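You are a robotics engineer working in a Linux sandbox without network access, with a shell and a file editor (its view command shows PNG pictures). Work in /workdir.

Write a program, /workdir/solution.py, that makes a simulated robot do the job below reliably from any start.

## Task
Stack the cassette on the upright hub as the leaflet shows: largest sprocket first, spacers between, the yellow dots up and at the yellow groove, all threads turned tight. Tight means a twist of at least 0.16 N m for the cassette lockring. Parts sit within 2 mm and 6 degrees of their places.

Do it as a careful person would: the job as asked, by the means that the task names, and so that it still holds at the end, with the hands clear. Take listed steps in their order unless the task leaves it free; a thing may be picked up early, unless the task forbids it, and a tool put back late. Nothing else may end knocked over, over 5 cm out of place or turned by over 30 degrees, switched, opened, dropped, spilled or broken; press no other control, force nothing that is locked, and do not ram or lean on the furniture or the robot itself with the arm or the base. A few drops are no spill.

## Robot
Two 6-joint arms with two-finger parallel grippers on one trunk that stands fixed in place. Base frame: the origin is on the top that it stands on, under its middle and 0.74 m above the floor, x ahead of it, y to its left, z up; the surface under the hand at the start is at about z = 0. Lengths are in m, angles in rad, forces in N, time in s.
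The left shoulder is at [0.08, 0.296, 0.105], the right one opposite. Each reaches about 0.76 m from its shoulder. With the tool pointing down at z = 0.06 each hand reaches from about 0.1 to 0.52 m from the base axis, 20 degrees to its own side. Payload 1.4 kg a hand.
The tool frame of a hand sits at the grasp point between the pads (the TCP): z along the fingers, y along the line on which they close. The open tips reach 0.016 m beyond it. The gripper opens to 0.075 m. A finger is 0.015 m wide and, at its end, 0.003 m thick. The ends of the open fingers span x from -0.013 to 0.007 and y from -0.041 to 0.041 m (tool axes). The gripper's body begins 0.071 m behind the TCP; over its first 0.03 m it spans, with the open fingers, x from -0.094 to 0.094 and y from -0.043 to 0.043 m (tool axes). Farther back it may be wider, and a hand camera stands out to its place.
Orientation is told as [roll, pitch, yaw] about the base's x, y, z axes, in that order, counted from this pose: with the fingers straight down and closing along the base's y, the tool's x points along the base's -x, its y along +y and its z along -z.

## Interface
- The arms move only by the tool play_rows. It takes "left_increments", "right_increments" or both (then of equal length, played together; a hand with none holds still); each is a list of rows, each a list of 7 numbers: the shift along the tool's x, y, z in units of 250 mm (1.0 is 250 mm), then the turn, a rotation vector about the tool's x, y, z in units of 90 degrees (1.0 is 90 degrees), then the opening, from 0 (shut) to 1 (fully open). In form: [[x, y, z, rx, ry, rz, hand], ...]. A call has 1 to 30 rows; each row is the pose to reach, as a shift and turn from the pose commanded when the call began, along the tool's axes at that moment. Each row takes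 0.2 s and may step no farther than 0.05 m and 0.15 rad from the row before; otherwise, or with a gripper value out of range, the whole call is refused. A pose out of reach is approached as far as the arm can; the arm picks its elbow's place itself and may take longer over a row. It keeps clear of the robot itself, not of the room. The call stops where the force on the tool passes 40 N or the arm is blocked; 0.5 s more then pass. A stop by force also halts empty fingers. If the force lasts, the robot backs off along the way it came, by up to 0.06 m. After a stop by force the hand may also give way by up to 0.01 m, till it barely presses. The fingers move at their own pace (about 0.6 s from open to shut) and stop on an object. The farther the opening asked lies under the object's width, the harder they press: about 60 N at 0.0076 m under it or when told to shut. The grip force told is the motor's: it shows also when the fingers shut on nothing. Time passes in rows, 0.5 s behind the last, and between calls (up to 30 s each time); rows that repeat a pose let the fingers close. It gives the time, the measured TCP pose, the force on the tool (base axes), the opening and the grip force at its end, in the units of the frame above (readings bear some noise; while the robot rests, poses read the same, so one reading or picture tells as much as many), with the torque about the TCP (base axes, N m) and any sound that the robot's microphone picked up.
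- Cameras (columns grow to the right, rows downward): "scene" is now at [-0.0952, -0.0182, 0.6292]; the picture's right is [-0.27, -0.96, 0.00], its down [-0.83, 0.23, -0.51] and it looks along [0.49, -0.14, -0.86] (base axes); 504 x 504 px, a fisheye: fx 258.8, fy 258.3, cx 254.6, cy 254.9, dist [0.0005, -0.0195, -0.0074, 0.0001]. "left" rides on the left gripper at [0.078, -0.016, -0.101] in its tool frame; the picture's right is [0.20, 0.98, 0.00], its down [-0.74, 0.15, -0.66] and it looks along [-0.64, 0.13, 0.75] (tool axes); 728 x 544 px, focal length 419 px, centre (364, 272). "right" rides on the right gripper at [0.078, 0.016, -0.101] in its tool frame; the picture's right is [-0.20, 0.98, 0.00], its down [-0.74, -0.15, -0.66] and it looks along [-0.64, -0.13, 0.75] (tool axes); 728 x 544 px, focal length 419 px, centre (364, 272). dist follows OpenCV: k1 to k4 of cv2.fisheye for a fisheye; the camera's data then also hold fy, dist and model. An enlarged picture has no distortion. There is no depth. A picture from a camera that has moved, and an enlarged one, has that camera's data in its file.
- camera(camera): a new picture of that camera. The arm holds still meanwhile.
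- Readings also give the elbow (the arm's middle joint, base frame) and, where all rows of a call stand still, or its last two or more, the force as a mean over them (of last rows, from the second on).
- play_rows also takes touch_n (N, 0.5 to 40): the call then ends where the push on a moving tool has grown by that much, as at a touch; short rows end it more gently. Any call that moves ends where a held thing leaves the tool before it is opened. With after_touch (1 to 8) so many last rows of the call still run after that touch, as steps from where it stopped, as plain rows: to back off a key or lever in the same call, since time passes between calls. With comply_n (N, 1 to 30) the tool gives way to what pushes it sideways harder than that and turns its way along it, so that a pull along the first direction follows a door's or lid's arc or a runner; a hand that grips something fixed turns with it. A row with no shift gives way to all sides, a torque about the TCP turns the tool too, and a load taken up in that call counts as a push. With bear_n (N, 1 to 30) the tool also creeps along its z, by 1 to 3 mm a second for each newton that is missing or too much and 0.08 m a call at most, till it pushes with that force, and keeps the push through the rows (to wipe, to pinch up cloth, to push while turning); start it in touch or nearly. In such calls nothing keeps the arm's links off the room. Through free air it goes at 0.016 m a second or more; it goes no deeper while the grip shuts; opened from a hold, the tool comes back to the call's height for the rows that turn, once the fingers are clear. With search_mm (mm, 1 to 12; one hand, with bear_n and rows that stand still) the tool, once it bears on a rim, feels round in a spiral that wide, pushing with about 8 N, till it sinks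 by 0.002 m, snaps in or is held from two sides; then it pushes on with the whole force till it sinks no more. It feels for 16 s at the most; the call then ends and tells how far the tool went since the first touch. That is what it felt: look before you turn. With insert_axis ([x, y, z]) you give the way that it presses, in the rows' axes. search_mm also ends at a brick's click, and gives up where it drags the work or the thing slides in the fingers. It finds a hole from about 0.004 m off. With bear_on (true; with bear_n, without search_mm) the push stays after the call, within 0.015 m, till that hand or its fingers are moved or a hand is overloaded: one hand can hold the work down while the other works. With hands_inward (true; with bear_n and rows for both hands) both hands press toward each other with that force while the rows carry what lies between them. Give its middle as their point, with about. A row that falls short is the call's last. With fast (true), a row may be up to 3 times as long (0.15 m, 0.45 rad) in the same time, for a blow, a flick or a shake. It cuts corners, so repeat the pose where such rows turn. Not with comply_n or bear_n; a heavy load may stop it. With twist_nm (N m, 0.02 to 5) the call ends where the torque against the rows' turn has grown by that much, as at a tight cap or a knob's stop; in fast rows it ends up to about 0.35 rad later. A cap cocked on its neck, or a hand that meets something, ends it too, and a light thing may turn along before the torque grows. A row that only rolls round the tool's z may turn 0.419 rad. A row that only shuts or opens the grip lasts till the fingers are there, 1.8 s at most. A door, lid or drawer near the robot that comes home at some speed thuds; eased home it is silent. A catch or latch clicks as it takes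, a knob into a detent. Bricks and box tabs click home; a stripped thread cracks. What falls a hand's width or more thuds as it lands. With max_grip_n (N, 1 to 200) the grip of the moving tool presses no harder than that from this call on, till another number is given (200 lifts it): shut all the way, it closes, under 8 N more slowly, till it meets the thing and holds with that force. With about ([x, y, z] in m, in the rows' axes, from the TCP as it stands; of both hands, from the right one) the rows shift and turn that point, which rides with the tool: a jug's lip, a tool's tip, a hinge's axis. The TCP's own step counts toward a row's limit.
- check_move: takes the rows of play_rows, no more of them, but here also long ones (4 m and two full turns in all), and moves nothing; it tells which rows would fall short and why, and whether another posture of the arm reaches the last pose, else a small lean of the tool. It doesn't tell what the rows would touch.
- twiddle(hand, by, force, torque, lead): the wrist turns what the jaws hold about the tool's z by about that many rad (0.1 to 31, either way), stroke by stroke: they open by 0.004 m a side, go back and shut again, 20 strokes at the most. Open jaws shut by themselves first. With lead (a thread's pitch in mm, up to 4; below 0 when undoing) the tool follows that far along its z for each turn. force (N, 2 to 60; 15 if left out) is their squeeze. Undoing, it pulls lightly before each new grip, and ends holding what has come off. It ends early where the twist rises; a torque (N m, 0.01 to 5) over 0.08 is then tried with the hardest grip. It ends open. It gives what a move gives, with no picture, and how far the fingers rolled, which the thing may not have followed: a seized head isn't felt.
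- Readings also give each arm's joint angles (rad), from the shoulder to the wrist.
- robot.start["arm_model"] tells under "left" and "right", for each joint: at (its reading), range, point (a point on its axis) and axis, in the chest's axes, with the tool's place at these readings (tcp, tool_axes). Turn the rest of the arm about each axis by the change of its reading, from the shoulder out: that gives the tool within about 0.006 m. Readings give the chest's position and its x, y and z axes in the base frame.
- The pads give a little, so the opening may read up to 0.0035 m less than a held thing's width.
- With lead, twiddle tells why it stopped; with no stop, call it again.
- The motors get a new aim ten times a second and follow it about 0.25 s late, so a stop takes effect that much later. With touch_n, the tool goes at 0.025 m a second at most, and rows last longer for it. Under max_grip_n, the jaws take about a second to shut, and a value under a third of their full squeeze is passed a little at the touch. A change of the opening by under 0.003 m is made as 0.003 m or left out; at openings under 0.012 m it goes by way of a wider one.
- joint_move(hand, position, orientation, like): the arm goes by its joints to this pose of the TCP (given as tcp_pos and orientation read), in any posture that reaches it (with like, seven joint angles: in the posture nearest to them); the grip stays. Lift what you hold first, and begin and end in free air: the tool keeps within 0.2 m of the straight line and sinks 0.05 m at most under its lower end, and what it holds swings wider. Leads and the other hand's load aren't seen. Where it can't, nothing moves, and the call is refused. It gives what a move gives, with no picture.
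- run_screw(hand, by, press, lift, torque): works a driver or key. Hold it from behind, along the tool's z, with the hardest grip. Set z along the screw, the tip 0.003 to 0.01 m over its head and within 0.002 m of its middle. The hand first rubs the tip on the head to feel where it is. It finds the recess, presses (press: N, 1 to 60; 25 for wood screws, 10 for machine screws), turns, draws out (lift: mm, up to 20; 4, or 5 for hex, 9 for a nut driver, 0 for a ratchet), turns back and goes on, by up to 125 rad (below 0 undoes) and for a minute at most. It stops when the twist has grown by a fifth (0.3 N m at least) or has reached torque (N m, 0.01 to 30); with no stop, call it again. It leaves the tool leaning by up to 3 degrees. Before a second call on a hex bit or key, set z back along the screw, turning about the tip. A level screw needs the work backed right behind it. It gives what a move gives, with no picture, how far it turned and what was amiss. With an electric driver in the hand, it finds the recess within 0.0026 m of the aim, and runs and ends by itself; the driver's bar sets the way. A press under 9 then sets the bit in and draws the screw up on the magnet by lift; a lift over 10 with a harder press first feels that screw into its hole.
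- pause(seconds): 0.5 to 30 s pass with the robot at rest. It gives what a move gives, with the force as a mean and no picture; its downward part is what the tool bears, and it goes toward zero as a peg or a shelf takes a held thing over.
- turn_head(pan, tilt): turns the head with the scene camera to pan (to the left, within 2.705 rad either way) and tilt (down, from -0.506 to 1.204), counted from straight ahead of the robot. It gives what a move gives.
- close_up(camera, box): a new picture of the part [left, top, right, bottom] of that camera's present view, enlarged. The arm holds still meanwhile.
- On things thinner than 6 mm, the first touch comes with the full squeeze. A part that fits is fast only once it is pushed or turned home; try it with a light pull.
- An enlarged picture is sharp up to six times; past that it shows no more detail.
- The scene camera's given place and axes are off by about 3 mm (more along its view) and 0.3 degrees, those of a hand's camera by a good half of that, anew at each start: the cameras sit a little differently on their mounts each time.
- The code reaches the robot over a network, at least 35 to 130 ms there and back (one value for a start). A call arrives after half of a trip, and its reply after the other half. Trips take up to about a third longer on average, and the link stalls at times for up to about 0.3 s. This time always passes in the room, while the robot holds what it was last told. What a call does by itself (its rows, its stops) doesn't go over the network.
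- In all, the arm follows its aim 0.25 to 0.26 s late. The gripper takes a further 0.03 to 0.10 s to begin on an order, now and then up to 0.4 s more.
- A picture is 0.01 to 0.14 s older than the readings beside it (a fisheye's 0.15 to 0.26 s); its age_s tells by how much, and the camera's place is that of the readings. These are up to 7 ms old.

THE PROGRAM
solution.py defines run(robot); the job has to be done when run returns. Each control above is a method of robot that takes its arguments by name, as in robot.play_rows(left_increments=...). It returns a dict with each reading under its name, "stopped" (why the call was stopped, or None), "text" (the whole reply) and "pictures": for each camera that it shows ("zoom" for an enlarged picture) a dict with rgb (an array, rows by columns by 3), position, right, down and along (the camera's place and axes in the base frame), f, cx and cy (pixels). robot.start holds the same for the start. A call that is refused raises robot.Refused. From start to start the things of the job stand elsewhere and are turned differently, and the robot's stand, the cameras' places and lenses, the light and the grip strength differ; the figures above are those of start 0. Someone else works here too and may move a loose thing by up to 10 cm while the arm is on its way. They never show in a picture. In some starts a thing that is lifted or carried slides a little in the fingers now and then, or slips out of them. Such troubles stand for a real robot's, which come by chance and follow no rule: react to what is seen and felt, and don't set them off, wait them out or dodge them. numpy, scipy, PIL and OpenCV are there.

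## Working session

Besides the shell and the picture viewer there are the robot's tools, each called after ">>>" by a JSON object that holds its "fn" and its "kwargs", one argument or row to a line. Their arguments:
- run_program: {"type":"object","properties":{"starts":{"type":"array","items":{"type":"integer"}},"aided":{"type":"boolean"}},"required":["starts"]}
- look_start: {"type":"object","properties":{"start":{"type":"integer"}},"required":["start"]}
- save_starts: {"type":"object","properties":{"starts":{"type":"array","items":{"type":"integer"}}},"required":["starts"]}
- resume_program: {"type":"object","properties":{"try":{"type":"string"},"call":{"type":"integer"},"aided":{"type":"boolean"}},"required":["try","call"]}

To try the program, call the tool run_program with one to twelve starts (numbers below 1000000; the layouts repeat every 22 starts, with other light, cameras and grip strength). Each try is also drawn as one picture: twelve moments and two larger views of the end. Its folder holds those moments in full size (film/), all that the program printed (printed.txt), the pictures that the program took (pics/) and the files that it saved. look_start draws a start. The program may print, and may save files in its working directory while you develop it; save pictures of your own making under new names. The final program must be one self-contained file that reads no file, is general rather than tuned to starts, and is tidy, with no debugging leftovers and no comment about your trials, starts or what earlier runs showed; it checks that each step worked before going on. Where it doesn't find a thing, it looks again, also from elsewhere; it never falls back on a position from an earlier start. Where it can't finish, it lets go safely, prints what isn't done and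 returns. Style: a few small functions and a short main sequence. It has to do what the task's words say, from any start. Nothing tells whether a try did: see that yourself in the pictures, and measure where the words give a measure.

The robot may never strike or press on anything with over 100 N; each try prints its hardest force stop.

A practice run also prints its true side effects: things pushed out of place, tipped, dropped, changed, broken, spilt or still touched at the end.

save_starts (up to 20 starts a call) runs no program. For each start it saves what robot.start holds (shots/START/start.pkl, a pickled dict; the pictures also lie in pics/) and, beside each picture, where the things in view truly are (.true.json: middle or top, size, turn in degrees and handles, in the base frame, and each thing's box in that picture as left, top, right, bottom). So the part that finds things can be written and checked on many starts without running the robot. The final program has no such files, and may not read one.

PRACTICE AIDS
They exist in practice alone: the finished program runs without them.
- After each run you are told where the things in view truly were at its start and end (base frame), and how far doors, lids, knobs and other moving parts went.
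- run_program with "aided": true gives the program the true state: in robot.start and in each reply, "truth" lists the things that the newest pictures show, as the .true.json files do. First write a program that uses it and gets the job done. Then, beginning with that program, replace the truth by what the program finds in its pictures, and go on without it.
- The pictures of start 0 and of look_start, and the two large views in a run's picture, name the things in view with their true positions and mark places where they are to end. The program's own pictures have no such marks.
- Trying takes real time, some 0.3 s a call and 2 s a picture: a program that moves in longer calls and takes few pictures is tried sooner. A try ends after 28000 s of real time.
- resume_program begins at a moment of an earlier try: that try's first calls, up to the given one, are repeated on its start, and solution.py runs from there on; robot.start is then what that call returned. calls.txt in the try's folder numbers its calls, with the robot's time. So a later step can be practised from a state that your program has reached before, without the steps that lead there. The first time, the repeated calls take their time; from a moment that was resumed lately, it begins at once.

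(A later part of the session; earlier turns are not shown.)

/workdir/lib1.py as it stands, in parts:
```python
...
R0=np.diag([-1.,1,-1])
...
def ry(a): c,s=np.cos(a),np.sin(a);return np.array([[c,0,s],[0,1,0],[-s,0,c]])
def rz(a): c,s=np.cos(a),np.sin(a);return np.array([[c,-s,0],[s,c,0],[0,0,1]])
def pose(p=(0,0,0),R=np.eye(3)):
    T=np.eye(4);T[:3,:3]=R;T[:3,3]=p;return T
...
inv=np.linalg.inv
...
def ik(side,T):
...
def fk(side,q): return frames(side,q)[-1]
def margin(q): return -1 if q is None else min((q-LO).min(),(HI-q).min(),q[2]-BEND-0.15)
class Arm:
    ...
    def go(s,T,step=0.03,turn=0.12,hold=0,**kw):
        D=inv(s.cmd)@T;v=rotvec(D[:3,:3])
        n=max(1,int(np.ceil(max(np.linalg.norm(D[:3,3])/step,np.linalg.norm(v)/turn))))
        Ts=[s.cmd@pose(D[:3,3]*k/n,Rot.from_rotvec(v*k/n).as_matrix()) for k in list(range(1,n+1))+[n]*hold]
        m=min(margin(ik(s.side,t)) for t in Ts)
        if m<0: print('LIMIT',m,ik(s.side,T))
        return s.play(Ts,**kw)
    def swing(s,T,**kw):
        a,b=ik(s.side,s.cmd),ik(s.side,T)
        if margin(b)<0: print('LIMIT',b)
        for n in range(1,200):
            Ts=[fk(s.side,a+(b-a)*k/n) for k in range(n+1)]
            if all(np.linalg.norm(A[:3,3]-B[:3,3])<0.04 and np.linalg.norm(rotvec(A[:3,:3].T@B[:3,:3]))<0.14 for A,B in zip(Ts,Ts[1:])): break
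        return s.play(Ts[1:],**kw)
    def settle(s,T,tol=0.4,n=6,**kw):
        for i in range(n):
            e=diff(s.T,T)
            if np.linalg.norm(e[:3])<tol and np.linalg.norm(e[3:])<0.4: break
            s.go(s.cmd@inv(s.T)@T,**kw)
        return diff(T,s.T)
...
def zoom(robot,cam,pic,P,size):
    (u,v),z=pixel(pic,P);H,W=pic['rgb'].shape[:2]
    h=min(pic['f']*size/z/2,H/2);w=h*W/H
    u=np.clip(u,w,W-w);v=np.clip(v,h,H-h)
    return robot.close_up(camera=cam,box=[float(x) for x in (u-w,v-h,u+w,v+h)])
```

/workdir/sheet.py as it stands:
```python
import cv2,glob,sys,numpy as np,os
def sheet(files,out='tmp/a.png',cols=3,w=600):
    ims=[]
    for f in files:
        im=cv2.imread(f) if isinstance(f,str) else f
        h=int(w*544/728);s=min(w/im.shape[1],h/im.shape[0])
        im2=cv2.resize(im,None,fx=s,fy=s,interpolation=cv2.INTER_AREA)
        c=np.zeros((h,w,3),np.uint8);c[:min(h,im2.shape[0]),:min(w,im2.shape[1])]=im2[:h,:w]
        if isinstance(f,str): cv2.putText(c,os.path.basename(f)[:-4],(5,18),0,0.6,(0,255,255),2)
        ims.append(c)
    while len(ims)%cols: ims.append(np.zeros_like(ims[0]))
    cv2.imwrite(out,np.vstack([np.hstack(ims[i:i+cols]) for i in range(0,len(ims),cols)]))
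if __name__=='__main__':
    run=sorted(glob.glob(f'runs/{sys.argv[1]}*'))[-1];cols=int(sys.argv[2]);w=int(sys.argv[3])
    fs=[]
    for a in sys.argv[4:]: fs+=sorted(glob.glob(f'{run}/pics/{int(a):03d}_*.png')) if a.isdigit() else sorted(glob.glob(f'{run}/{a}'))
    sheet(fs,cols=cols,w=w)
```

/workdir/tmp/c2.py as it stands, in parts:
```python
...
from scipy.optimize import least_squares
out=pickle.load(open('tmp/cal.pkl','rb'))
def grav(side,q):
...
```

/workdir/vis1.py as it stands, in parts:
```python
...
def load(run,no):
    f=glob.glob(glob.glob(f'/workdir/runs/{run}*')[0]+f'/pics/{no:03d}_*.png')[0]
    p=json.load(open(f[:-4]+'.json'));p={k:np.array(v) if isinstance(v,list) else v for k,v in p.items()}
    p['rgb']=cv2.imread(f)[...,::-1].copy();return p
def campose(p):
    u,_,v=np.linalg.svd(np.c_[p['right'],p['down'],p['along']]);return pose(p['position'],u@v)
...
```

```bash
cd /workdir; sed -i 's/^out=pickle/def diff(A,B): return np.r_[(B[:3,3]-A[:3,3])*1000,np.degrees(rotvec(B[:3,:3]@A[:3,:3].T))]\nout=pickle/' tmp/c2.py; python3 tmp/c2.py | sed 's/\[0. 0. 0. 0. 0. 0.\]/0/g'
```

```text
0 right off rms [0.46 0.37 0.22 0.11 0.18 0.1 ] off [ 0.9  0.4 -0.8 -0.1 -0.1  7.2] cam [ 1.3  0.1 -0.1] g 0 b 0
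0 right off+g rms [0.35 0.38 0.27 0.13 0.13 0.09] off [ 1.1  0.6 -1.2 -0.4 -0.1  7.3] cam [ 1.2 -0.7  0.8] g [ 0.   -0.02  0.04  0.29 -0.02  0.  ] b 0
0 right off+g+b rms [0.34 0.33 0.24 0.13 0.13 0.08] off [ 1.1  0.8 -1.  -0.4 -0.1  7.3] cam [ 1.2 -0.6  0.6] g [-0.   -0.04  0.01  0.28  0.04 -0.  ] b [-0.03  0.06 -0.01  0.    0.03 -0.03]
0 right off+sign rms [0.38 0.36 0.22 0.09 0.18 0.08] off [ 0.8  0.5 -0.7 -0.5 -0.1  7.2] cam [ 1.3 -0.1  0.2] g [ 0.    0.02 -0.03  0.36  0.07  0.  ] b 0
0 left off rms [0.71 0.55 0.65 0.06 0.17 0.13] off [-1.  -0.3  0.4 -0.3  1.2 -4.7] cam [ 0.1 -0.8  4.1] g 0 b 0
0 left off+g rms [0.71 0.55 0.64 0.04 0.16 0.13] off [-1.  -0.4 -0.1 -0.2  1.2 -4.7] cam [ 0.1 -1.3  4.6] g [ 0.    0.01  0.07 -0.    0.55  0.  ] b 0
0 left off+g+b rms [0.4  0.14 0.63 0.05 0.13 0.07] off [-1.  -0.6 -0.3 -0.2  1.3 -4.7] cam [-0.1 -0.6  3.3] g [-0.    0.05  0.14 -0.37  0.64 -0.  ] b [-0.15 -0.03 -0.   -0.   -0.05  0.01]
0 left off+sign rms [0.71 0.56 0.64 0.04 0.15 0.13] off [-1.  -0.3  0.4 -0.3  1.2 -4.7] cam [ 0.1 -1.1  4.5] g [ 0.   -0.01  0.02 -0.01  0.08  0.  ] b 0
9 right off rms [0.62 0.5  0.31 0.1  0.25 0.14] off [-0.1 -0.4 -0.1  1.  -0.7  3. ] cam [ 0.6  0.3 -1.4] g 0 b 0
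9 right off+g rms [0.47 0.51 0.25 0.13 0.16 0.11] off [ 0.1 -0.1  0.   0.7 -0.7  3.1] cam [ 0.4 -1.3  0.1] g [ 0.   -0.03 -0.04  0.55  0.49  0.  ] b 0
9 right off+g+b rms [0.48 0.36 0.25 0.12 0.16 0.07] off [ 0.1 -0.  -0.2  0.7 -0.7  3.1] cam [ 0.4 -1.3 -0.1] g [ 0.   -0.03 -0.02  0.49  0.48  0.  ] b [-0.1  -0.01  0.01 -0.01 -0.01 -0.01]
9 right off+sign rms [0.44 0.51 0.25 0.11 0.24 0.11] off [-0.1 -0.3 -0.1  0.8 -0.7  3.1] cam [ 0.5 -0.2 -0.9] g [-0.   -0.05 -0.    0.24  0.12  0.  ] b 0
9 left off rms [0.8  0.47 0.45 0.04 0.21 0.09] off [-1.3  0.3 -0.1 -1.1  0.1 -1.3] cam [ 0.5 -0.9  1.5] g 0 b 0
9 left off+g rms [0.79 0.47 0.46 0.05 0.18 0.09] off [-1.2 -0.1  0.1 -1.1  0.1 -1.3] cam [ 0.5 -1.1  1.7] g [ 0.    0.03 -0.01 -0.02  0.57  0.  ] b 0
9 left off+g+b rms [0.53 0.27 0.51 0.05 0.15 0.07] off [-1.4  0.3 -1.  -1.3  0.1 -1.1] cam [ 0.8 -0.7  1.2] g [-0.    0.01  0.17  0.11  0.75  0.  ] b [-0.11 -0.   -0.02  0.   -0.02 -0.02]
9 left off+sign rms [0.77 0.44 0.46 0.07 0.17 0.08] off [-1.2  0.1 -0.1 -1.   0.1 -1.2] cam [ 0.4 -1.5  2.1] g [ 0.    0.01 -0.   -0.04  0.11  0.  ] b 0
17 right off rms [0.36 0.45 0.23 0.08 0.18 0.11] off [ 1.   0.1  0.1 -1.1 -1.1 -0.9] cam [ 0.5 -1.1 -1.9] g 0 b 0
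17 right off+g rms [0.29 0.46 0.24 0.09 0.15 0.11] off [ 1.2  0.2  0.6 -1.3 -1.1 -0.8] cam [ 0.5 -1.4 -1.5] g [-0.   -0.02 -0.1   0.32 -0.19  0.  ] b 0
17 right off+g+b rms [0.29 0.23 0.22 0.09 0.14 0.08] off [ 1.2  0.5  0.6 -1.3 -1.1 -0.8] cam [ 0.4 -1.5 -1.6] g [-0.   -0.03 -0.1   0.29  0.11 -0.  ] b [-0.08  0.04  0.02  0.    0.02 -0.01]
17 right off+sign rms [0.36 0.45 0.23 0.09 0.18 0.11] off [ 1.   0.1  0.1 -1.1 -1.1 -0.9] cam [ 0.5 -1.  -1.9] g [ 0.    0.    0.    0.01 -0.02  0.  ] b 0
17 left off rms [0.73 1.   0.88 0.12 0.15 0.16] off [-2.1  0.1  0.2 -1.8  0.7  4.9] cam [-0.6  3.5  1.2] g 0 b 0
17 left off+g rms [0.78 0.96 0.89 0.11 0.13 0.16] off [-2.2  0.6 -1.5 -1.1  0.7  4.9] cam [-0.6  2.7  2. ] g [-0.   -0.03  0.21 -0.4   0.74  0.  ] b 0
17 left off+g+b rms [0.66 0.55 0.74 0.09 0.1  0.08] off [-2.   0.1 -0.8 -1.3  0.8  4.8] cam [-1.5  2.8  0.3] g [-0.   -0.01  0.18 -0.36  0.83  0.  ] b [-0.15 -0.04 -0.06 -0.04 -0.12  0.02]
17 left off+sign rms [0.74 0.92 0.84 0.11 0.15 0.16] off [-2.  -0.1  0.2 -1.5  0.8  4.9] cam [-0.7  2.8  1.8] g [-0.   -0.    0.01 -0.06  0.14  0.  ] b 0
```

```bash
cd /workdir
cat > lib2.py <<'E'
from vis1 import *
CAMS={'left':pose([0.078,-0.016,-0.101]),'right':pose([0.078,0.016,-0.101])}
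class CArm(Arm):
    """works in true coordinates, given joint offsets"""
    def __init__(s,robot,h,off):
        super().__init__(robot,h);s.off=np.radians(off)
    def toread(s,T): return fk(s.side,ik(s.side,T)-s.off)
    def totrue(s,T): return fk(s.side,ik(s.side,T)+s.off)
    @property
    def P(s): return s.totrue(s.T)
    @property
    def aim(s): return s.totrue(s.cmd)
    def to(s,T,**kw): return s.go(s.toread(T),**kw)
    def sw(s,T,**kw): return s.swing(s.toread(T),**kw)
    def st(s,T,**kw): return s.settle(s.toread(T),**kw)
    def fix(s,p):
        C=s.P@inv(s.T)@campose(p);p=dict(p);p.update(position=C[:3,3],right=C[:3,0],down=C[:3,1],along=C[:3,2]);return p
    def look(s,P=None,size=0.07):
        if P is None:
            r=s.robot.camera(camera=s.h);return s.fix(r['pictures'][s.h])
        p=dict(s.robot.start['pictures'][s.h]) if not hasattr(s,'p0') else s.p0
        return s.fix(zoom(s.robot,s.h,s.vpic(),P,size)['pictures']['zoom'])
    def vpic(s):
        C=s.P@s.mount;return dict(position=C[:3,3],right=C[:3,0],down=C[:3,1],along=C[:3,2],f=s.f,cx=364,cy=272,rgb=np.zeros((544,728,0)))
def arms(robot,offs):
    out=[]
    for h in ('left','right'):
        a=CArm(robot,h,offs[h]);p=robot.start['pictures'].get(h) or robot.camera(camera=h)['pictures'][h];a.mount=inv(a.T)@campose(p);a.f=p['f'];out.append(a)
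    return out
OFF0={'right':[.9,.4,-.8,-.1,-.1,7.2],'left':[-1,-.3,.4,-.3,1.2,-4.7]}
E
cat > solution.py <<'E'
import sys; sys.path.insert(0,'/workdir')
from lib2 import *
def run(robot):
    L,R=arms(robot,OFF0)
    hub=np.array([0.306,0.059,0.15]);out=[]
    L.sw(pose([0.25,0.3,0.22],ry(-0.5)@R0))
    R.sw(pose([0.3,-0.2,0.2],ry(-0.5)@R0))
    for arm,views in ((L,((-0.8,0.35,0.03,0),(-0.3,0.5,0.06,0.0),(-0.8,0.9,0.03,-0.03),(-0.4,1.1,0.0,-0.05))),(R,((0.9,0.6,0.03,0),(0.4,0.7,0.04,-0.02),(1.4,0.8,0.04,-0.02)))):
        for yaw,lean,up,back in views:
            T=pose(hub+[0,0,0.026+up]+rz(yaw)@[back,0,0],rz(yaw)@ry(-lean)@R0)
            if margin(ik(arm.side,T))<0.05: print('skip',yaw,lean);continue
            arm.sw(T);arm.to(T)
            out.append(arm.look());out.append(arm.look(hub,0.065))
        arm.sw(pose([0.25,0.3*arm.side,0.22],ry(-0.5)@R0))
    p=robot.camera(camera='scene')['pictures']['scene']
    out.append(zoom(robot,'scene',p,hub-[0,0,0.06],0.2)['pictures']['zoom'])
    pickle.dump(out,open('hub.pkl','wb'))
E
```

```text
(no output)
```

>>> {"fn": "run_program", "kwargs": {
  "starts": [0]
}}

```text
start 0: the program ran to its end; ended at 29 s after 34 calls; force stops 0; side effects: none; picture: runs/010_start0/film.png
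truly, at the start (base frame, m): thirty six tooth sprocket middle [0.486, 0.287, 0.086], turned 95.0 degrees; thirty two tooth sprocket middle [0.448, 0.283, 0.078], turned 95.0 degrees; sprocket spacer middle [0.42, -0.158, 0.027], turned -95.0 degrees; twenty eight tooth sprocket middle [0.41, 0.28, 0.07], turned 95.0 degrees; sprocket spacer middle [0.414, -0.229, 0.027], turned -95.0 degrees; twenty four tooth sprocket middle [0.372, 0.277, 0.062], turned 95.0 degrees; sprocket spacer middle [0.408, -0.301, 0.027], turned -95.0 degrees; twenty one tooth sprocket middle [0.333, 0.274, 0.056], turned 95.0 degrees; sprocket spacer middle [0.402, -0.373, 0.027], turned -95.0 degrees; eighteen tooth sprocket middle [0.295, 0.27, 0.05], turned 95.0 degrees; sixteen tooth sprocket middle [0.257, 0.267, 0.046], turned 95.0 degrees; fourteen tooth sprocket middle [0.273, -0.086, 0.025], turned -95.0 degrees; sprocket spacer middle [0.341, -0.26, 0.027], turned -95.0 degrees; twelve tooth sprocket middle [0.266, -0.175, 0.025], turned -95.0 degrees; sprocket spacer middle [0.335, -0.331, 0.027], turned -95.0 degrees; eleven tooth sprocket middle [0.259, -0.26, 0.026], turned -95.0 degrees
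truly, at the end (base frame, m): thirty six tooth sprocket middle [0.486, 0.287, 0.086], turned 95.0 degrees; sprocket spacer middle [0.425, -0.086, 0.027], turned -95.0 degrees; thirty two tooth sprocket middle [0.448, 0.283, 0.078], turned 95.0 degrees; sprocket spacer middle [0.42, -0.158, 0.027], turned -95.0 degrees; twenty eight tooth sprocket middle [0.41, 0.28, 0.07], turned 95.0 degrees; sprocket spacer middle [0.414, -0.229, 0.027], turned -95.0 degrees; twenty four tooth sprocket middle [0.372, 0.277, 0.062], turned 95.0 degrees; sprocket spacer middle [0.408, -0.301, 0.027], turned -95.0 degrees; twenty one tooth sprocket middle [0.333, 0.274, 0.056], turned 95.0 degrees; sprocket spacer middle [0.402, -0.373, 0.027], turned -95.0 degrees; eighteen tooth sprocket middle [0.295, 0.27, 0.05], turned 95.0 degrees; sprocket spacer middle [0.353, -0.116, 0.027], turned -95.0 degrees; sixteen tooth sprocket middle [0.257, 0.267, 0.046], turned 95.0 degrees; sprocket spacer middle [0.347, -0.188, 0.027], turned -95.0 degrees; fourteen tooth sprocket middle [0.273, -0.086, 0.025], turned -95.0 degrees; sprocket spacer middle [0.341, -0.26, 0.027], turned -95.0 degrees
```

```bash
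cd /workdir; cat > tmp/h1.py <<'E'
import sys; sys.path.insert(0,'/workdir')
from vis1 import *
from sheet import sheet
P=pickle.load(open('runs/010_start0/hub.pkl','rb'))
g=lambda p:(255*(p['rgb'][...,::-1]/255.)**0.6).astype(np.uint8)
sheet([g(P[i]) for i in (0,1,3,7,9,11)],cols=3,w=660)
E
python3 tmp/h1.py
```

```text
(no output)
```

View /workdir/tmp/a.png

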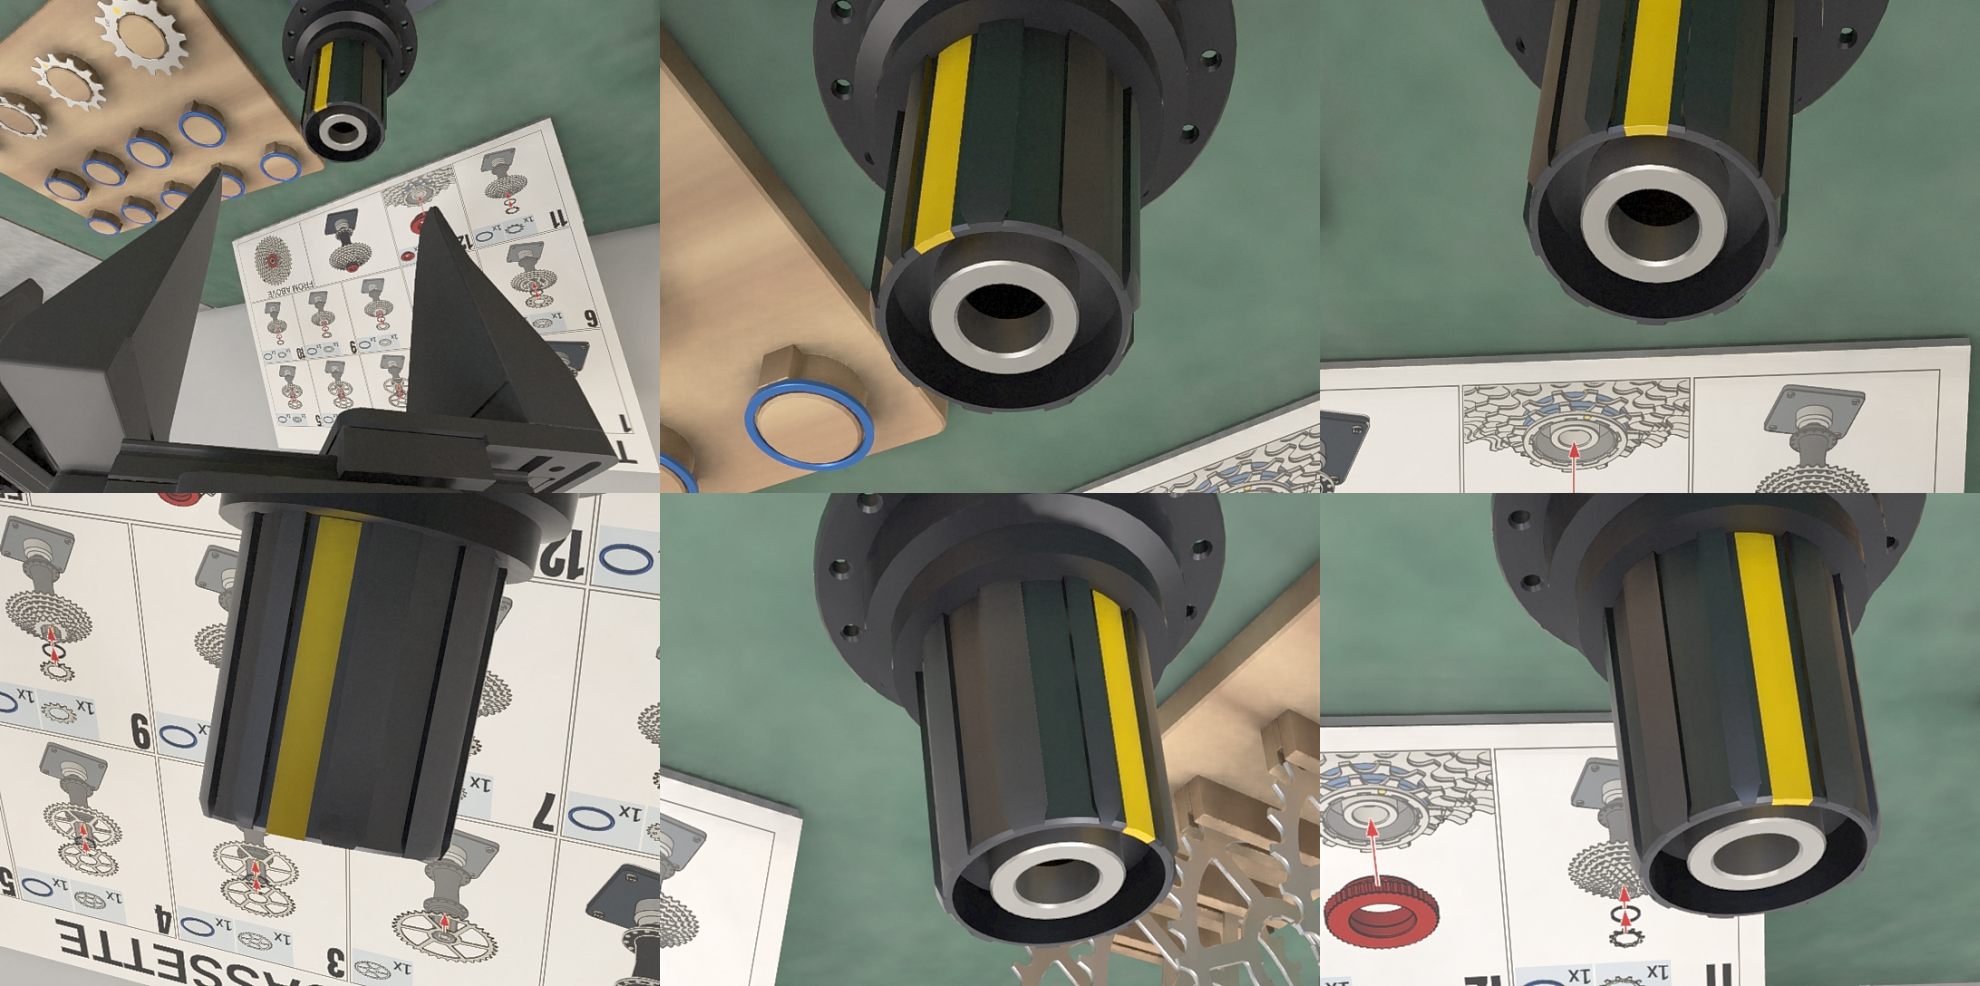

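```bash
cd /workdir && ls && cat lib1.py && cat lib2.py
```

```text
__pycache__
lib0.py
lib1.py
lib2.py
pics
runs
sheet.py
shots
solution.py
start0
tmp
vis1.py
import numpy as np, pickle, time, cv2, json
from scipy.spatial.transform import Rotation as Rot
np.set_printoptions(precision=4,suppress=True,linewidth=200)
R0=np.diag([-1.,1,-1])
HOME=np.array([[0,0,1.],[0,1,0],[-1,0,0]])
def rx(a): c,s=np.cos(a),np.sin(a);return np.array([[1,0,0],[0,c,-s],[0,s,c]])
def ry(a): c,s=np.cos(a),np.sin(a);return np.array([[c,0,s],[0,1,0],[-s,0,c]])
def rz(a): c,s=np.cos(a),np.sin(a);return np.array([[c,-s,0],[s,c,0],[0,0,1]])
def pose(p=(0,0,0),R=np.eye(3)):
    T=np.eye(4);T[:3,:3]=R;T[:3,3]=p;return T
def shift(T,d): return pose(d)@T
inv=np.linalg.inv
def rotvec(R): return Rot.from_matrix(R).as_rotvec()
def read(r,h): return pose(r[h+'_tcp_pos'],Rot.from_euler('xyz',r[h+'_orientation']).as_matrix()@R0)
def diff(A,B): return np.r_[(B[:3,3]-A[:3,3])*1000,np.degrees(rotvec(B[:3,:3]@A[:3,:3].T))].round(2)
LO=np.array([-2.58,-1.536,0.035,-1.536,-1.536,-2.059]);HI=np.array([2.58,2.059,3.054,1.536,1.536,2.059])
L1,L2,BEND=0.264,np.hypot(0.245,0.06),np.arctan2(0.06,0.245)
def ik(side,T):
    R=T[:3,:3]
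    W=T[:3,3]-0.1663*R[:,2]-0.044*R[:,0]-np.array([0.06,0.3*side,0.105])
    az=np.arctan2(W[1],W[0]);r=np.hypot(W[0],W[1])-0.02
    M=rz(-az)@R@HOME.T
    yaw=np.arcsin(np.clip(M[1,0],-1,1));pitch=np.arctan2(-M[2,0],M[0,0]);roll=np.arctan2(-M[1,2],M[1,1])
    a=r-0.074*np.cos(pitch);b=W[2]+0.074*np.sin(pitch)
    c=(a*a+b*b-L1*L1-L2*L2)/(2*L1*L2)
    if abs(c)>1: return None
    e=np.arccos(c)
    q2=np.arctan2(a,b)-np.arctan2(L2*np.sin(e),L1+L2*np.cos(e));q3=e+BEND
    return np.array([az,q2,q3,pitch-q2-q3+np.pi/2,yaw,roll])
def frames(side,q):
    F=[pose([0.06,0.3*side,0.105],rz(q[0]))@pose([0.02,0,0],ry(q[1]))]
    F.append(F[-1]@pose([0,0,0.264],ry(q[2]-np.pi/2)))
    F.append(F[-1]@pose([0.245,0,0.06],ry(q[3])))
    F.append(F[-1]@pose([0.074,0,0],rz(q[4])))
    F.append(F[-1]@pose(R=rx(q[5]))@pose([0.1663,0,-0.044],HOME))
    return F
def fk(side,q): return frames(side,q)[-1]
def margin(q): return -1 if q is None else min((q-LO).min(),(HI-q).min(),q[2]-BEND-0.15)
class Arm:
    def __init__(s,robot,h):
        s.robot=robot;s.h=h;s.side=1 if h=='left' else -1;s.r=robot.start;s.cmd=read(s.r,h);s.open=min(1.,s.r[h+'_gripper_width']/0.075)
    @property
    def T(s): return read(s.r,s.h)
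    @property
    def F(s): return np.array(s.r[s.h+'_wrist_force'])
    @property
    def width(s): return s.r[s.h+'_gripper_width']
    def play(s,Ts,opening=None,**kw):
        if opening is not None: s.open=opening
        for i in range(0,len(Ts),30):
            rows=[]
            for T in Ts[i:i+30]:
                D=inv(s.cmd)@T;rows.append([float(x) for x in (*(D[:3,3]/0.25),*(rotvec(D[:3,:3])/(np.pi/2)),s.open)])
            s.r=s.robot.play_rows(**{s.h+'_increments':rows},**kw);s.cmd=T.copy()
            if s.r['stopped'] or 'bear_n' in kw or 'comply_n' in kw:
                if s.r['stopped']: print('STOP',s.r['stopped'])
                s.cmd=s.T;break
        return s.r
    def go(s,T,step=0.03,turn=0.12,hold=0,**kw):
        D=inv(s.cmd)@T;v=rotvec(D[:3,:3])
        n=max(1,int(np.ceil(max(np.linalg.norm(D[:3,3])/step,np.linalg.norm(v)/turn))))
        Ts=[s.cmd@pose(D[:3,3]*k/n,Rot.from_rotvec(v*k/n).as_matrix()) for k in list(range(1,n+1))+[n]*hold]
        m=min(margin(ik(s.side,t)) for t in Ts)
        if m<0: print('LIMIT',m,ik(s.side,T))
        return s.play(Ts,**kw)
    def swing(s,T,**kw):
        a,b=ik(s.side,s.cmd),ik(s.side,T)
        if margin(b)<0: print('LIMIT',b)
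        for n in range(1,200):
            Ts=[fk(s.side,a+(b-a)*k/n) for k in range(n+1)]
            if all(np.linalg.norm(A[:3,3]-B[:3,3])<0.04 and np.linalg.norm(rotvec(A[:3,:3].T@B[:3,:3]))<0.14 for A,B in zip(Ts,Ts[1:])): break
        return s.play(Ts[1:],**kw)
    def settle(s,T,tol=0.4,n=6,**kw):
        for i in range(n):
            e=diff(s.T,T)
            if np.linalg.norm(e[:3])<tol and np.linalg.norm(e[3:])<0.4: break
            s.go(s.cmd@inv(s.T)@T,**kw)
        return diff(T,s.T)
def pixel(pic,P):
    d=np.array(P)-pic['position'];z=d@pic['along'];xy=np.array([d@pic['right']/z,d@pic['down']/z])
    if 'dist' in pic:
        K=np.array([[pic['f'],0,pic['cx']],[0,pic['fy'],pic['cy']],[0,0,1]])
        return cv2.fisheye.distortPoints(xy.reshape(1,1,2),K,np.array(pic['dist']))[0,0],np.linalg.norm(d)
    return xy*pic['f']+[pic['cx'],pic['cy']],z
def zoom(robot,cam,pic,P,size):
    (u,v),z=pixel(pic,P);H,W=pic['rgb'].shape[:2]
    h=min(pic['f']*size/z/2,H/2);w=h*W/H
    u=np.clip(u,w,W-w);v=np.clip(v,h,H-h)
    return robot.close_up(camera=cam,box=[float(x) for x in (u-w,v-h,u+w,v+h)])
from vis1 import *
CAMS={'left':pose([0.078,-0.016,-0.101]),'right':pose([0.078,0.016,-0.101])}
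class CArm(Arm):
    """works in true coordinates, given joint offsets"""
    def __init__(s,robot,h,off):
        super().__init__(robot,h);s.off=np.radians(off)
    def toread(s,T): return fk(s.side,ik(s.side,T)-s.off)
    def totrue(s,T): return fk(s.side,ik(s.side,T)+s.off)
    @property
    def P(s): return s.totrue(s.T)
    @property
    def aim(s): return s.totrue(s.cmd)
    def to(s,T,**kw): return s.go(s.toread(T),**kw)
    def sw(s,T,**kw): return s.swing(s.toread(T),**kw)
    def st(s,T,**kw): return s.settle(s.toread(T),**kw)
    def fix(s,p):
        C=s.P@inv(s.T)@campose(p);p=dict(p);p.update(position=C[:3,3],right=C[:3,0],down=C[:3,1],along=C[:3,2]);return p
    def look(s,P=None,size=0.07):
        if P is None:
            r=s.robot.camera(camera=s.h);return s.fix(r['pictures'][s.h])
        p=dict(s.robot.start['pictures'][s.h]) if not hasattr(s,'p0') else s.p0
        return s.fix(zoom(s.robot,s.h,s.vpic(),P,size)['pictures']['zoom'])
    def vpic(s):
        C=s.P@s.mount;return dict(position=C[:3,3],right=C[:3,0],down=C[:3,1],along=C[:3,2],f=s.f,cx=364,cy=272,rgb=np.zeros((544,728,0)))
def arms(robot,offs):
    out=[]
    for h in ('left','right'):
        a=CArm(robot,h,offs[h]);p=robot.start['pictures'].get(h) or robot.camera(camera=h)['pictures'][h];a.mount=inv(a.T)@campose(p);a.f=p['f'];out.append(a)
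    return out
OFF0={'right':[.9,.4,-.8,-.1,-.1,7.2],'left':[-1,-.3,.4,-.3,1.2,-4.7]}
```

```bash
cd /workdir && cat vis1.py && cat sheet.py && cat solution.py
```

```text
from lib1 import *
import glob
def load(run,no):
    f=glob.glob(glob.glob(f'/workdir/runs/{run}*')[0]+f'/pics/{no:03d}_*.png')[0]
    p=json.load(open(f[:-4]+'.json'));p={k:np.array(v) if isinstance(v,list) else v for k,v in p.items()}
    p['rgb']=cv2.imread(f)[...,::-1].copy();return p
def campose(p):
    u,_,v=np.linalg.svd(np.c_[p['right'],p['down'],p['along']]);return pose(p['position'],u@v)
def apply(T,X): return X@T[:3,:3].T+T[:3,3]
def twist(x): return pose(x[:3],Rot.from_rotvec(x[3:]).as_matrix())
def untwist(T): return np.r_[T[:3,3],rotvec(T[:3,:3])]
def project(p,Xc): return Xc[...,:2]/Xc[...,2:]*p['f']+[p['cx']-PC,p['cy']-PC]
PC=0.5
def tint(rgb,name):
    im=cv2.GaussianBlur(rgb.astype(np.float32),(0,0),0.8);r,g,b=im[...,0],im[...,1],im[...,2];s=r+g+b+30
    if name=='blue': return ((b-r)/s)[...,None]
    if name=='red': return ((r-2*g+0*b)/s)[...,None]
    if name=='yellow': return ((np.minimum(r,g)-b)/s)[...,None]
    if name=='light': return np.sqrt(s/765)[...,None]
    return np.sqrt(im/255)
def circle(r,n=90,inward=False):
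    a=np.arange(n)*2*np.pi/n;u=np.c_[np.cos(a),np.sin(a)];return r*u,-u if inward else u
def prism(loops,top,bottom,hide=False):
    P=np.vstack([l[0] for l in loops]);N=np.vstack([l[1] for l in loops])
    def edges(eye):
        facing=((eye[:2]-P)*N).sum(1)>0
        hi,lo=(top,bottom) if eye[2]>top else (bottom,top)
        X=np.c_[P,np.where(facing,lo,hi)];N3=np.c_[N,0*P[:,0]];D=np.cross([0,0,1],N3)
        k=~facing if hide else slice(None)
        return X[k],D[k],N3[k]
    return edges
def probe(p,img,signed,TC,X,D,N,reach):
    Xc=apply(TC,X);uv=project(p,Xc)
    t=project(p,apply(TC,X+1e-4*D))-uv;n=np.c_[-t[:,1],t[:,0]];n/=np.linalg.norm(n,axis=1)[:,None]+1e-12
    n*=np.sign(((project(p,apply(TC,X+1e-4*N))-uv)*n).sum(1))[:,None]
    w=int(max(3,reach*p['f']/np.median(Xc[:,2])));s=np.arange(-w-1,w+2)
    S=(uv[:,None]+n[:,None]*s[None,:,None]).astype(np.float32)
    prof=cv2.remap(img,S[...,0],S[...,1],cv2.INTER_LINEAR,borderMode=cv2.BORDER_REPLICATE).reshape(len(X),len(s),-1)
    g=(prof[:,:-2]-prof[:,2:])/2;g=g[...,0] if signed else np.linalg.norm(g,axis=2)
    k=np.argmax(g*(1-0.5*(s[1:-1]/w)**2),1);k1=np.clip(k,1,g.shape[1]-2);i=np.arange(len(X))
    a,b,c=g[i,k1-1],g[i,k1],g[i,k1+1]
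    off=s[1:-1][k1]+np.clip((a-c)/(2*(a-2*b+c)-1e-9),-1,1)
    H,W=img.shape[:2];inside=(uv>2).all(1)&(uv<[W-3,H-3]).all(1)&(Xc[:,2]>0.02)
    good=inside&(k==k1)&(b>0.008)
    G=np.c_[n,-(n*Xc[:,:2]).sum(1)/Xc[:,2]]*p['f']/Xc[:,2:]@TC[:3,:3]
    return off,np.c_[G,np.cross(X,G)],good,np.minimum(b/0.03,1),w,uv,n
def fit(items,T0,sigma,reaches=(0.003,0.002,0.001,0.0006,0.0004),dbg=None):
    """items: (pic, campose, tintname, edges)"""
    T=T0.copy();sigma=np.array(sigma,float);imgs=[tint(p['rgb'],c) for p,_,c,_ in items]
    for reach in reaches:
      for rep in range(2):
        M=[]
        for (p,C,c,e),img in zip(items,imgs):
            TC=inv(C)@T;M.append(probe(p,img,c!='any',TC,*e(inv(TC)[:3,3]),reach))
        off,J,good,wt=(np.concatenate([m[i] for m in M]) for i in range(4))
        sc=np.concatenate([np.full(len(m[0]),m[4]/4) for m in M])
        x=np.zeros(6);e0=untwist(inv(T0)@T)
        for it in range(5):
            r=off-J@x;w=good*wt/(1+(r/sc)**2)**2/np.maximum(sc,1)**2
            A=J.T@(J*w[:,None])+np.diag(1/sigma**2)
            x=np.linalg.solve(A,J.T@(w*off)-e0/sigma**2)
        T=T@twist(x)
    r=off-J@x;inl=good&(abs(r)<1.0)
    if dbg is not None:
        i0=0
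        for (p,C,c,e),m in zip(items,M):
            im=dbg.setdefault(id(p),p['rgb'][...,::-1].copy())
            for uv,n,o,g in zip(m[5],m[6],m[0],inl[i0:]):
                q=uv+n*o*g
                if np.isfinite(q).all() and abs(q).max()<2000: cv2.circle(im,tuple(int(v) for v in np.round(q*8)),8,(0,255,0) if g else (0,0,255),-1,cv2.LINE_AA,3)
            i0+=len(m[0])
    return T,dict(inl=round(inl.mean(),2),rms=round(float(np.sqrt((r[inl]**2).mean())),2) if inl.any() else 9,sd=np.sqrt(np.diag(inv(A)))*[1e3,1e3,1e3,57,57,57],r=r,good=inl,J=J)
SP=np.array([(0.024+0.072*i,0.082) for i in range(4)]+[(-0.012+0.072*i,0.152) for i in range(5)])
def rectify(p,TC,half,res=0.0001,z=0):
    a=np.arange(-half,half,res);X=np.dstack([*np.meshgrid(a,-a),np.full((len(a),len(a)),z)])
    uv=project(p,apply(TC,X)).astype(np.float32);return cv2.remap(p['rgb'][...,::-1],uv[...,0],uv[...,1],cv2.INTER_CUBIC)
import cv2,glob,sys,numpy as np,os
def sheet(files,out='tmp/a.png',cols=3,w=600):
    ims=[]
    for f in files:
        im=cv2.imread(f) if isinstance(f,str) else f
        h=int(w*544/728);s=min(w/im.shape[1],h/im.shape[0])
        im2=cv2.resize(im,None,fx=s,fy=s,interpolation=cv2.INTER_AREA)
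        c=np.zeros((h,w,3),np.uint8);c[:min(h,im2.shape[0]),:min(w,im2.shape[1])]=im2[:h,:w]
        if isinstance(f,str): cv2.putText(c,os.path.basename(f)[:-4],(5,18),0,0.6,(0,255,255),2)
        ims.append(c)
    while len(ims)%cols: ims.append(np.zeros_like(ims[0]))
    cv2.imwrite(out,np.vstack([np.hstack(ims[i:i+cols]) for i in range(0,len(ims),cols)]))
if __name__=='__main__':
    run=sorted(glob.glob(f'runs/{sys.argv[1]}*'))[-1];cols=int(sys.argv[2]);w=int(sys.argv[3])
    fs=[]
    for a in sys.argv[4:]: fs+=sorted(glob.glob(f'{run}/pics/{int(a):03d}_*.png')) if a.isdigit() else sorted(glob.glob(f'{run}/{a}'))
    sheet(fs,cols=cols,w=w)
import sys; sys.path.insert(0,'/workdir')
from lib2 import *
def run(robot):
    L,R=arms(robot,OFF0)
    hub=np.array([0.306,0.059,0.15]);out=[]
    L.sw(pose([0.25,0.3,0.22],ry(-0.5)@R0))
    R.sw(pose([0.3,-0.2,0.2],ry(-0.5)@R0))
    for arm,views in ((L,((-0.8,0.35,0.03,0),(-0.3,0.5,0.06,0.0),(-0.8,0.9,0.03,-0.03),(-0.4,1.1,0.0,-0.05))),(R,((0.9,0.6,0.03,0),(0.4,0.7,0.04,-0.02),(1.4,0.8,0.04,-0.02)))):
        for yaw,lean,up,back in views:
            T=pose(hub+[0,0,0.026+up]+rz(yaw)@[back,0,0],rz(yaw)@ry(-lean)@R0)
            if margin(ik(arm.side,T))<0.05: print('skip',yaw,lean);continue
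            arm.sw(T);arm.to(T)
            out.append(arm.look());out.append(arm.look(hub,0.065))
        arm.sw(pose([0.25,0.3*arm.side,0.22],ry(-0.5)@R0))
    p=robot.camera(camera='scene')['pictures']['scene']
    out.append(zoom(robot,'scene',p,hub-[0,0,0.06],0.2)['pictures']['zoom'])
    pickle.dump(out,open('hub.pkl','wb'))
```

```bash
cd /workdir; ls runs runs/010_start0 runs/010_start0/pics; cat runs/010_start0/printed.txt
```

```text
runs:
002_start1
004_start0
005_start0
006_start0
007_start0
008_start0
009_start0
009_start17
009_start9
010_start0

runs/010_start0:
calls.txt
film
film.png
hub.pkl
pics
printed.txt
solution.py

runs/010_start0/pics:
000_left.json
000_left.png
000_right.json
000_right.png
000_scene.json
000_scene.png
006_left.json
006_left.png
007_zoom.json
007_zoom.png
010_left.json
010_left.png
011_zoom.json
011_zoom.png
015_left.json
015_left.png
016_zoom.json
016_zoom.png
019_left.json
019_left.png
020_zoom.json
020_zoom.png
025_right.json
025_right.png
026_zoom.json
026_zoom.png
030_right.json
030_right.png
031_zoom.json
031_zoom.png
034_right.json
034_right.png
035_zoom.json
035_zoom.png
038_scene.json
038_scene.png
039_zoom.json
039_zoom.png
```

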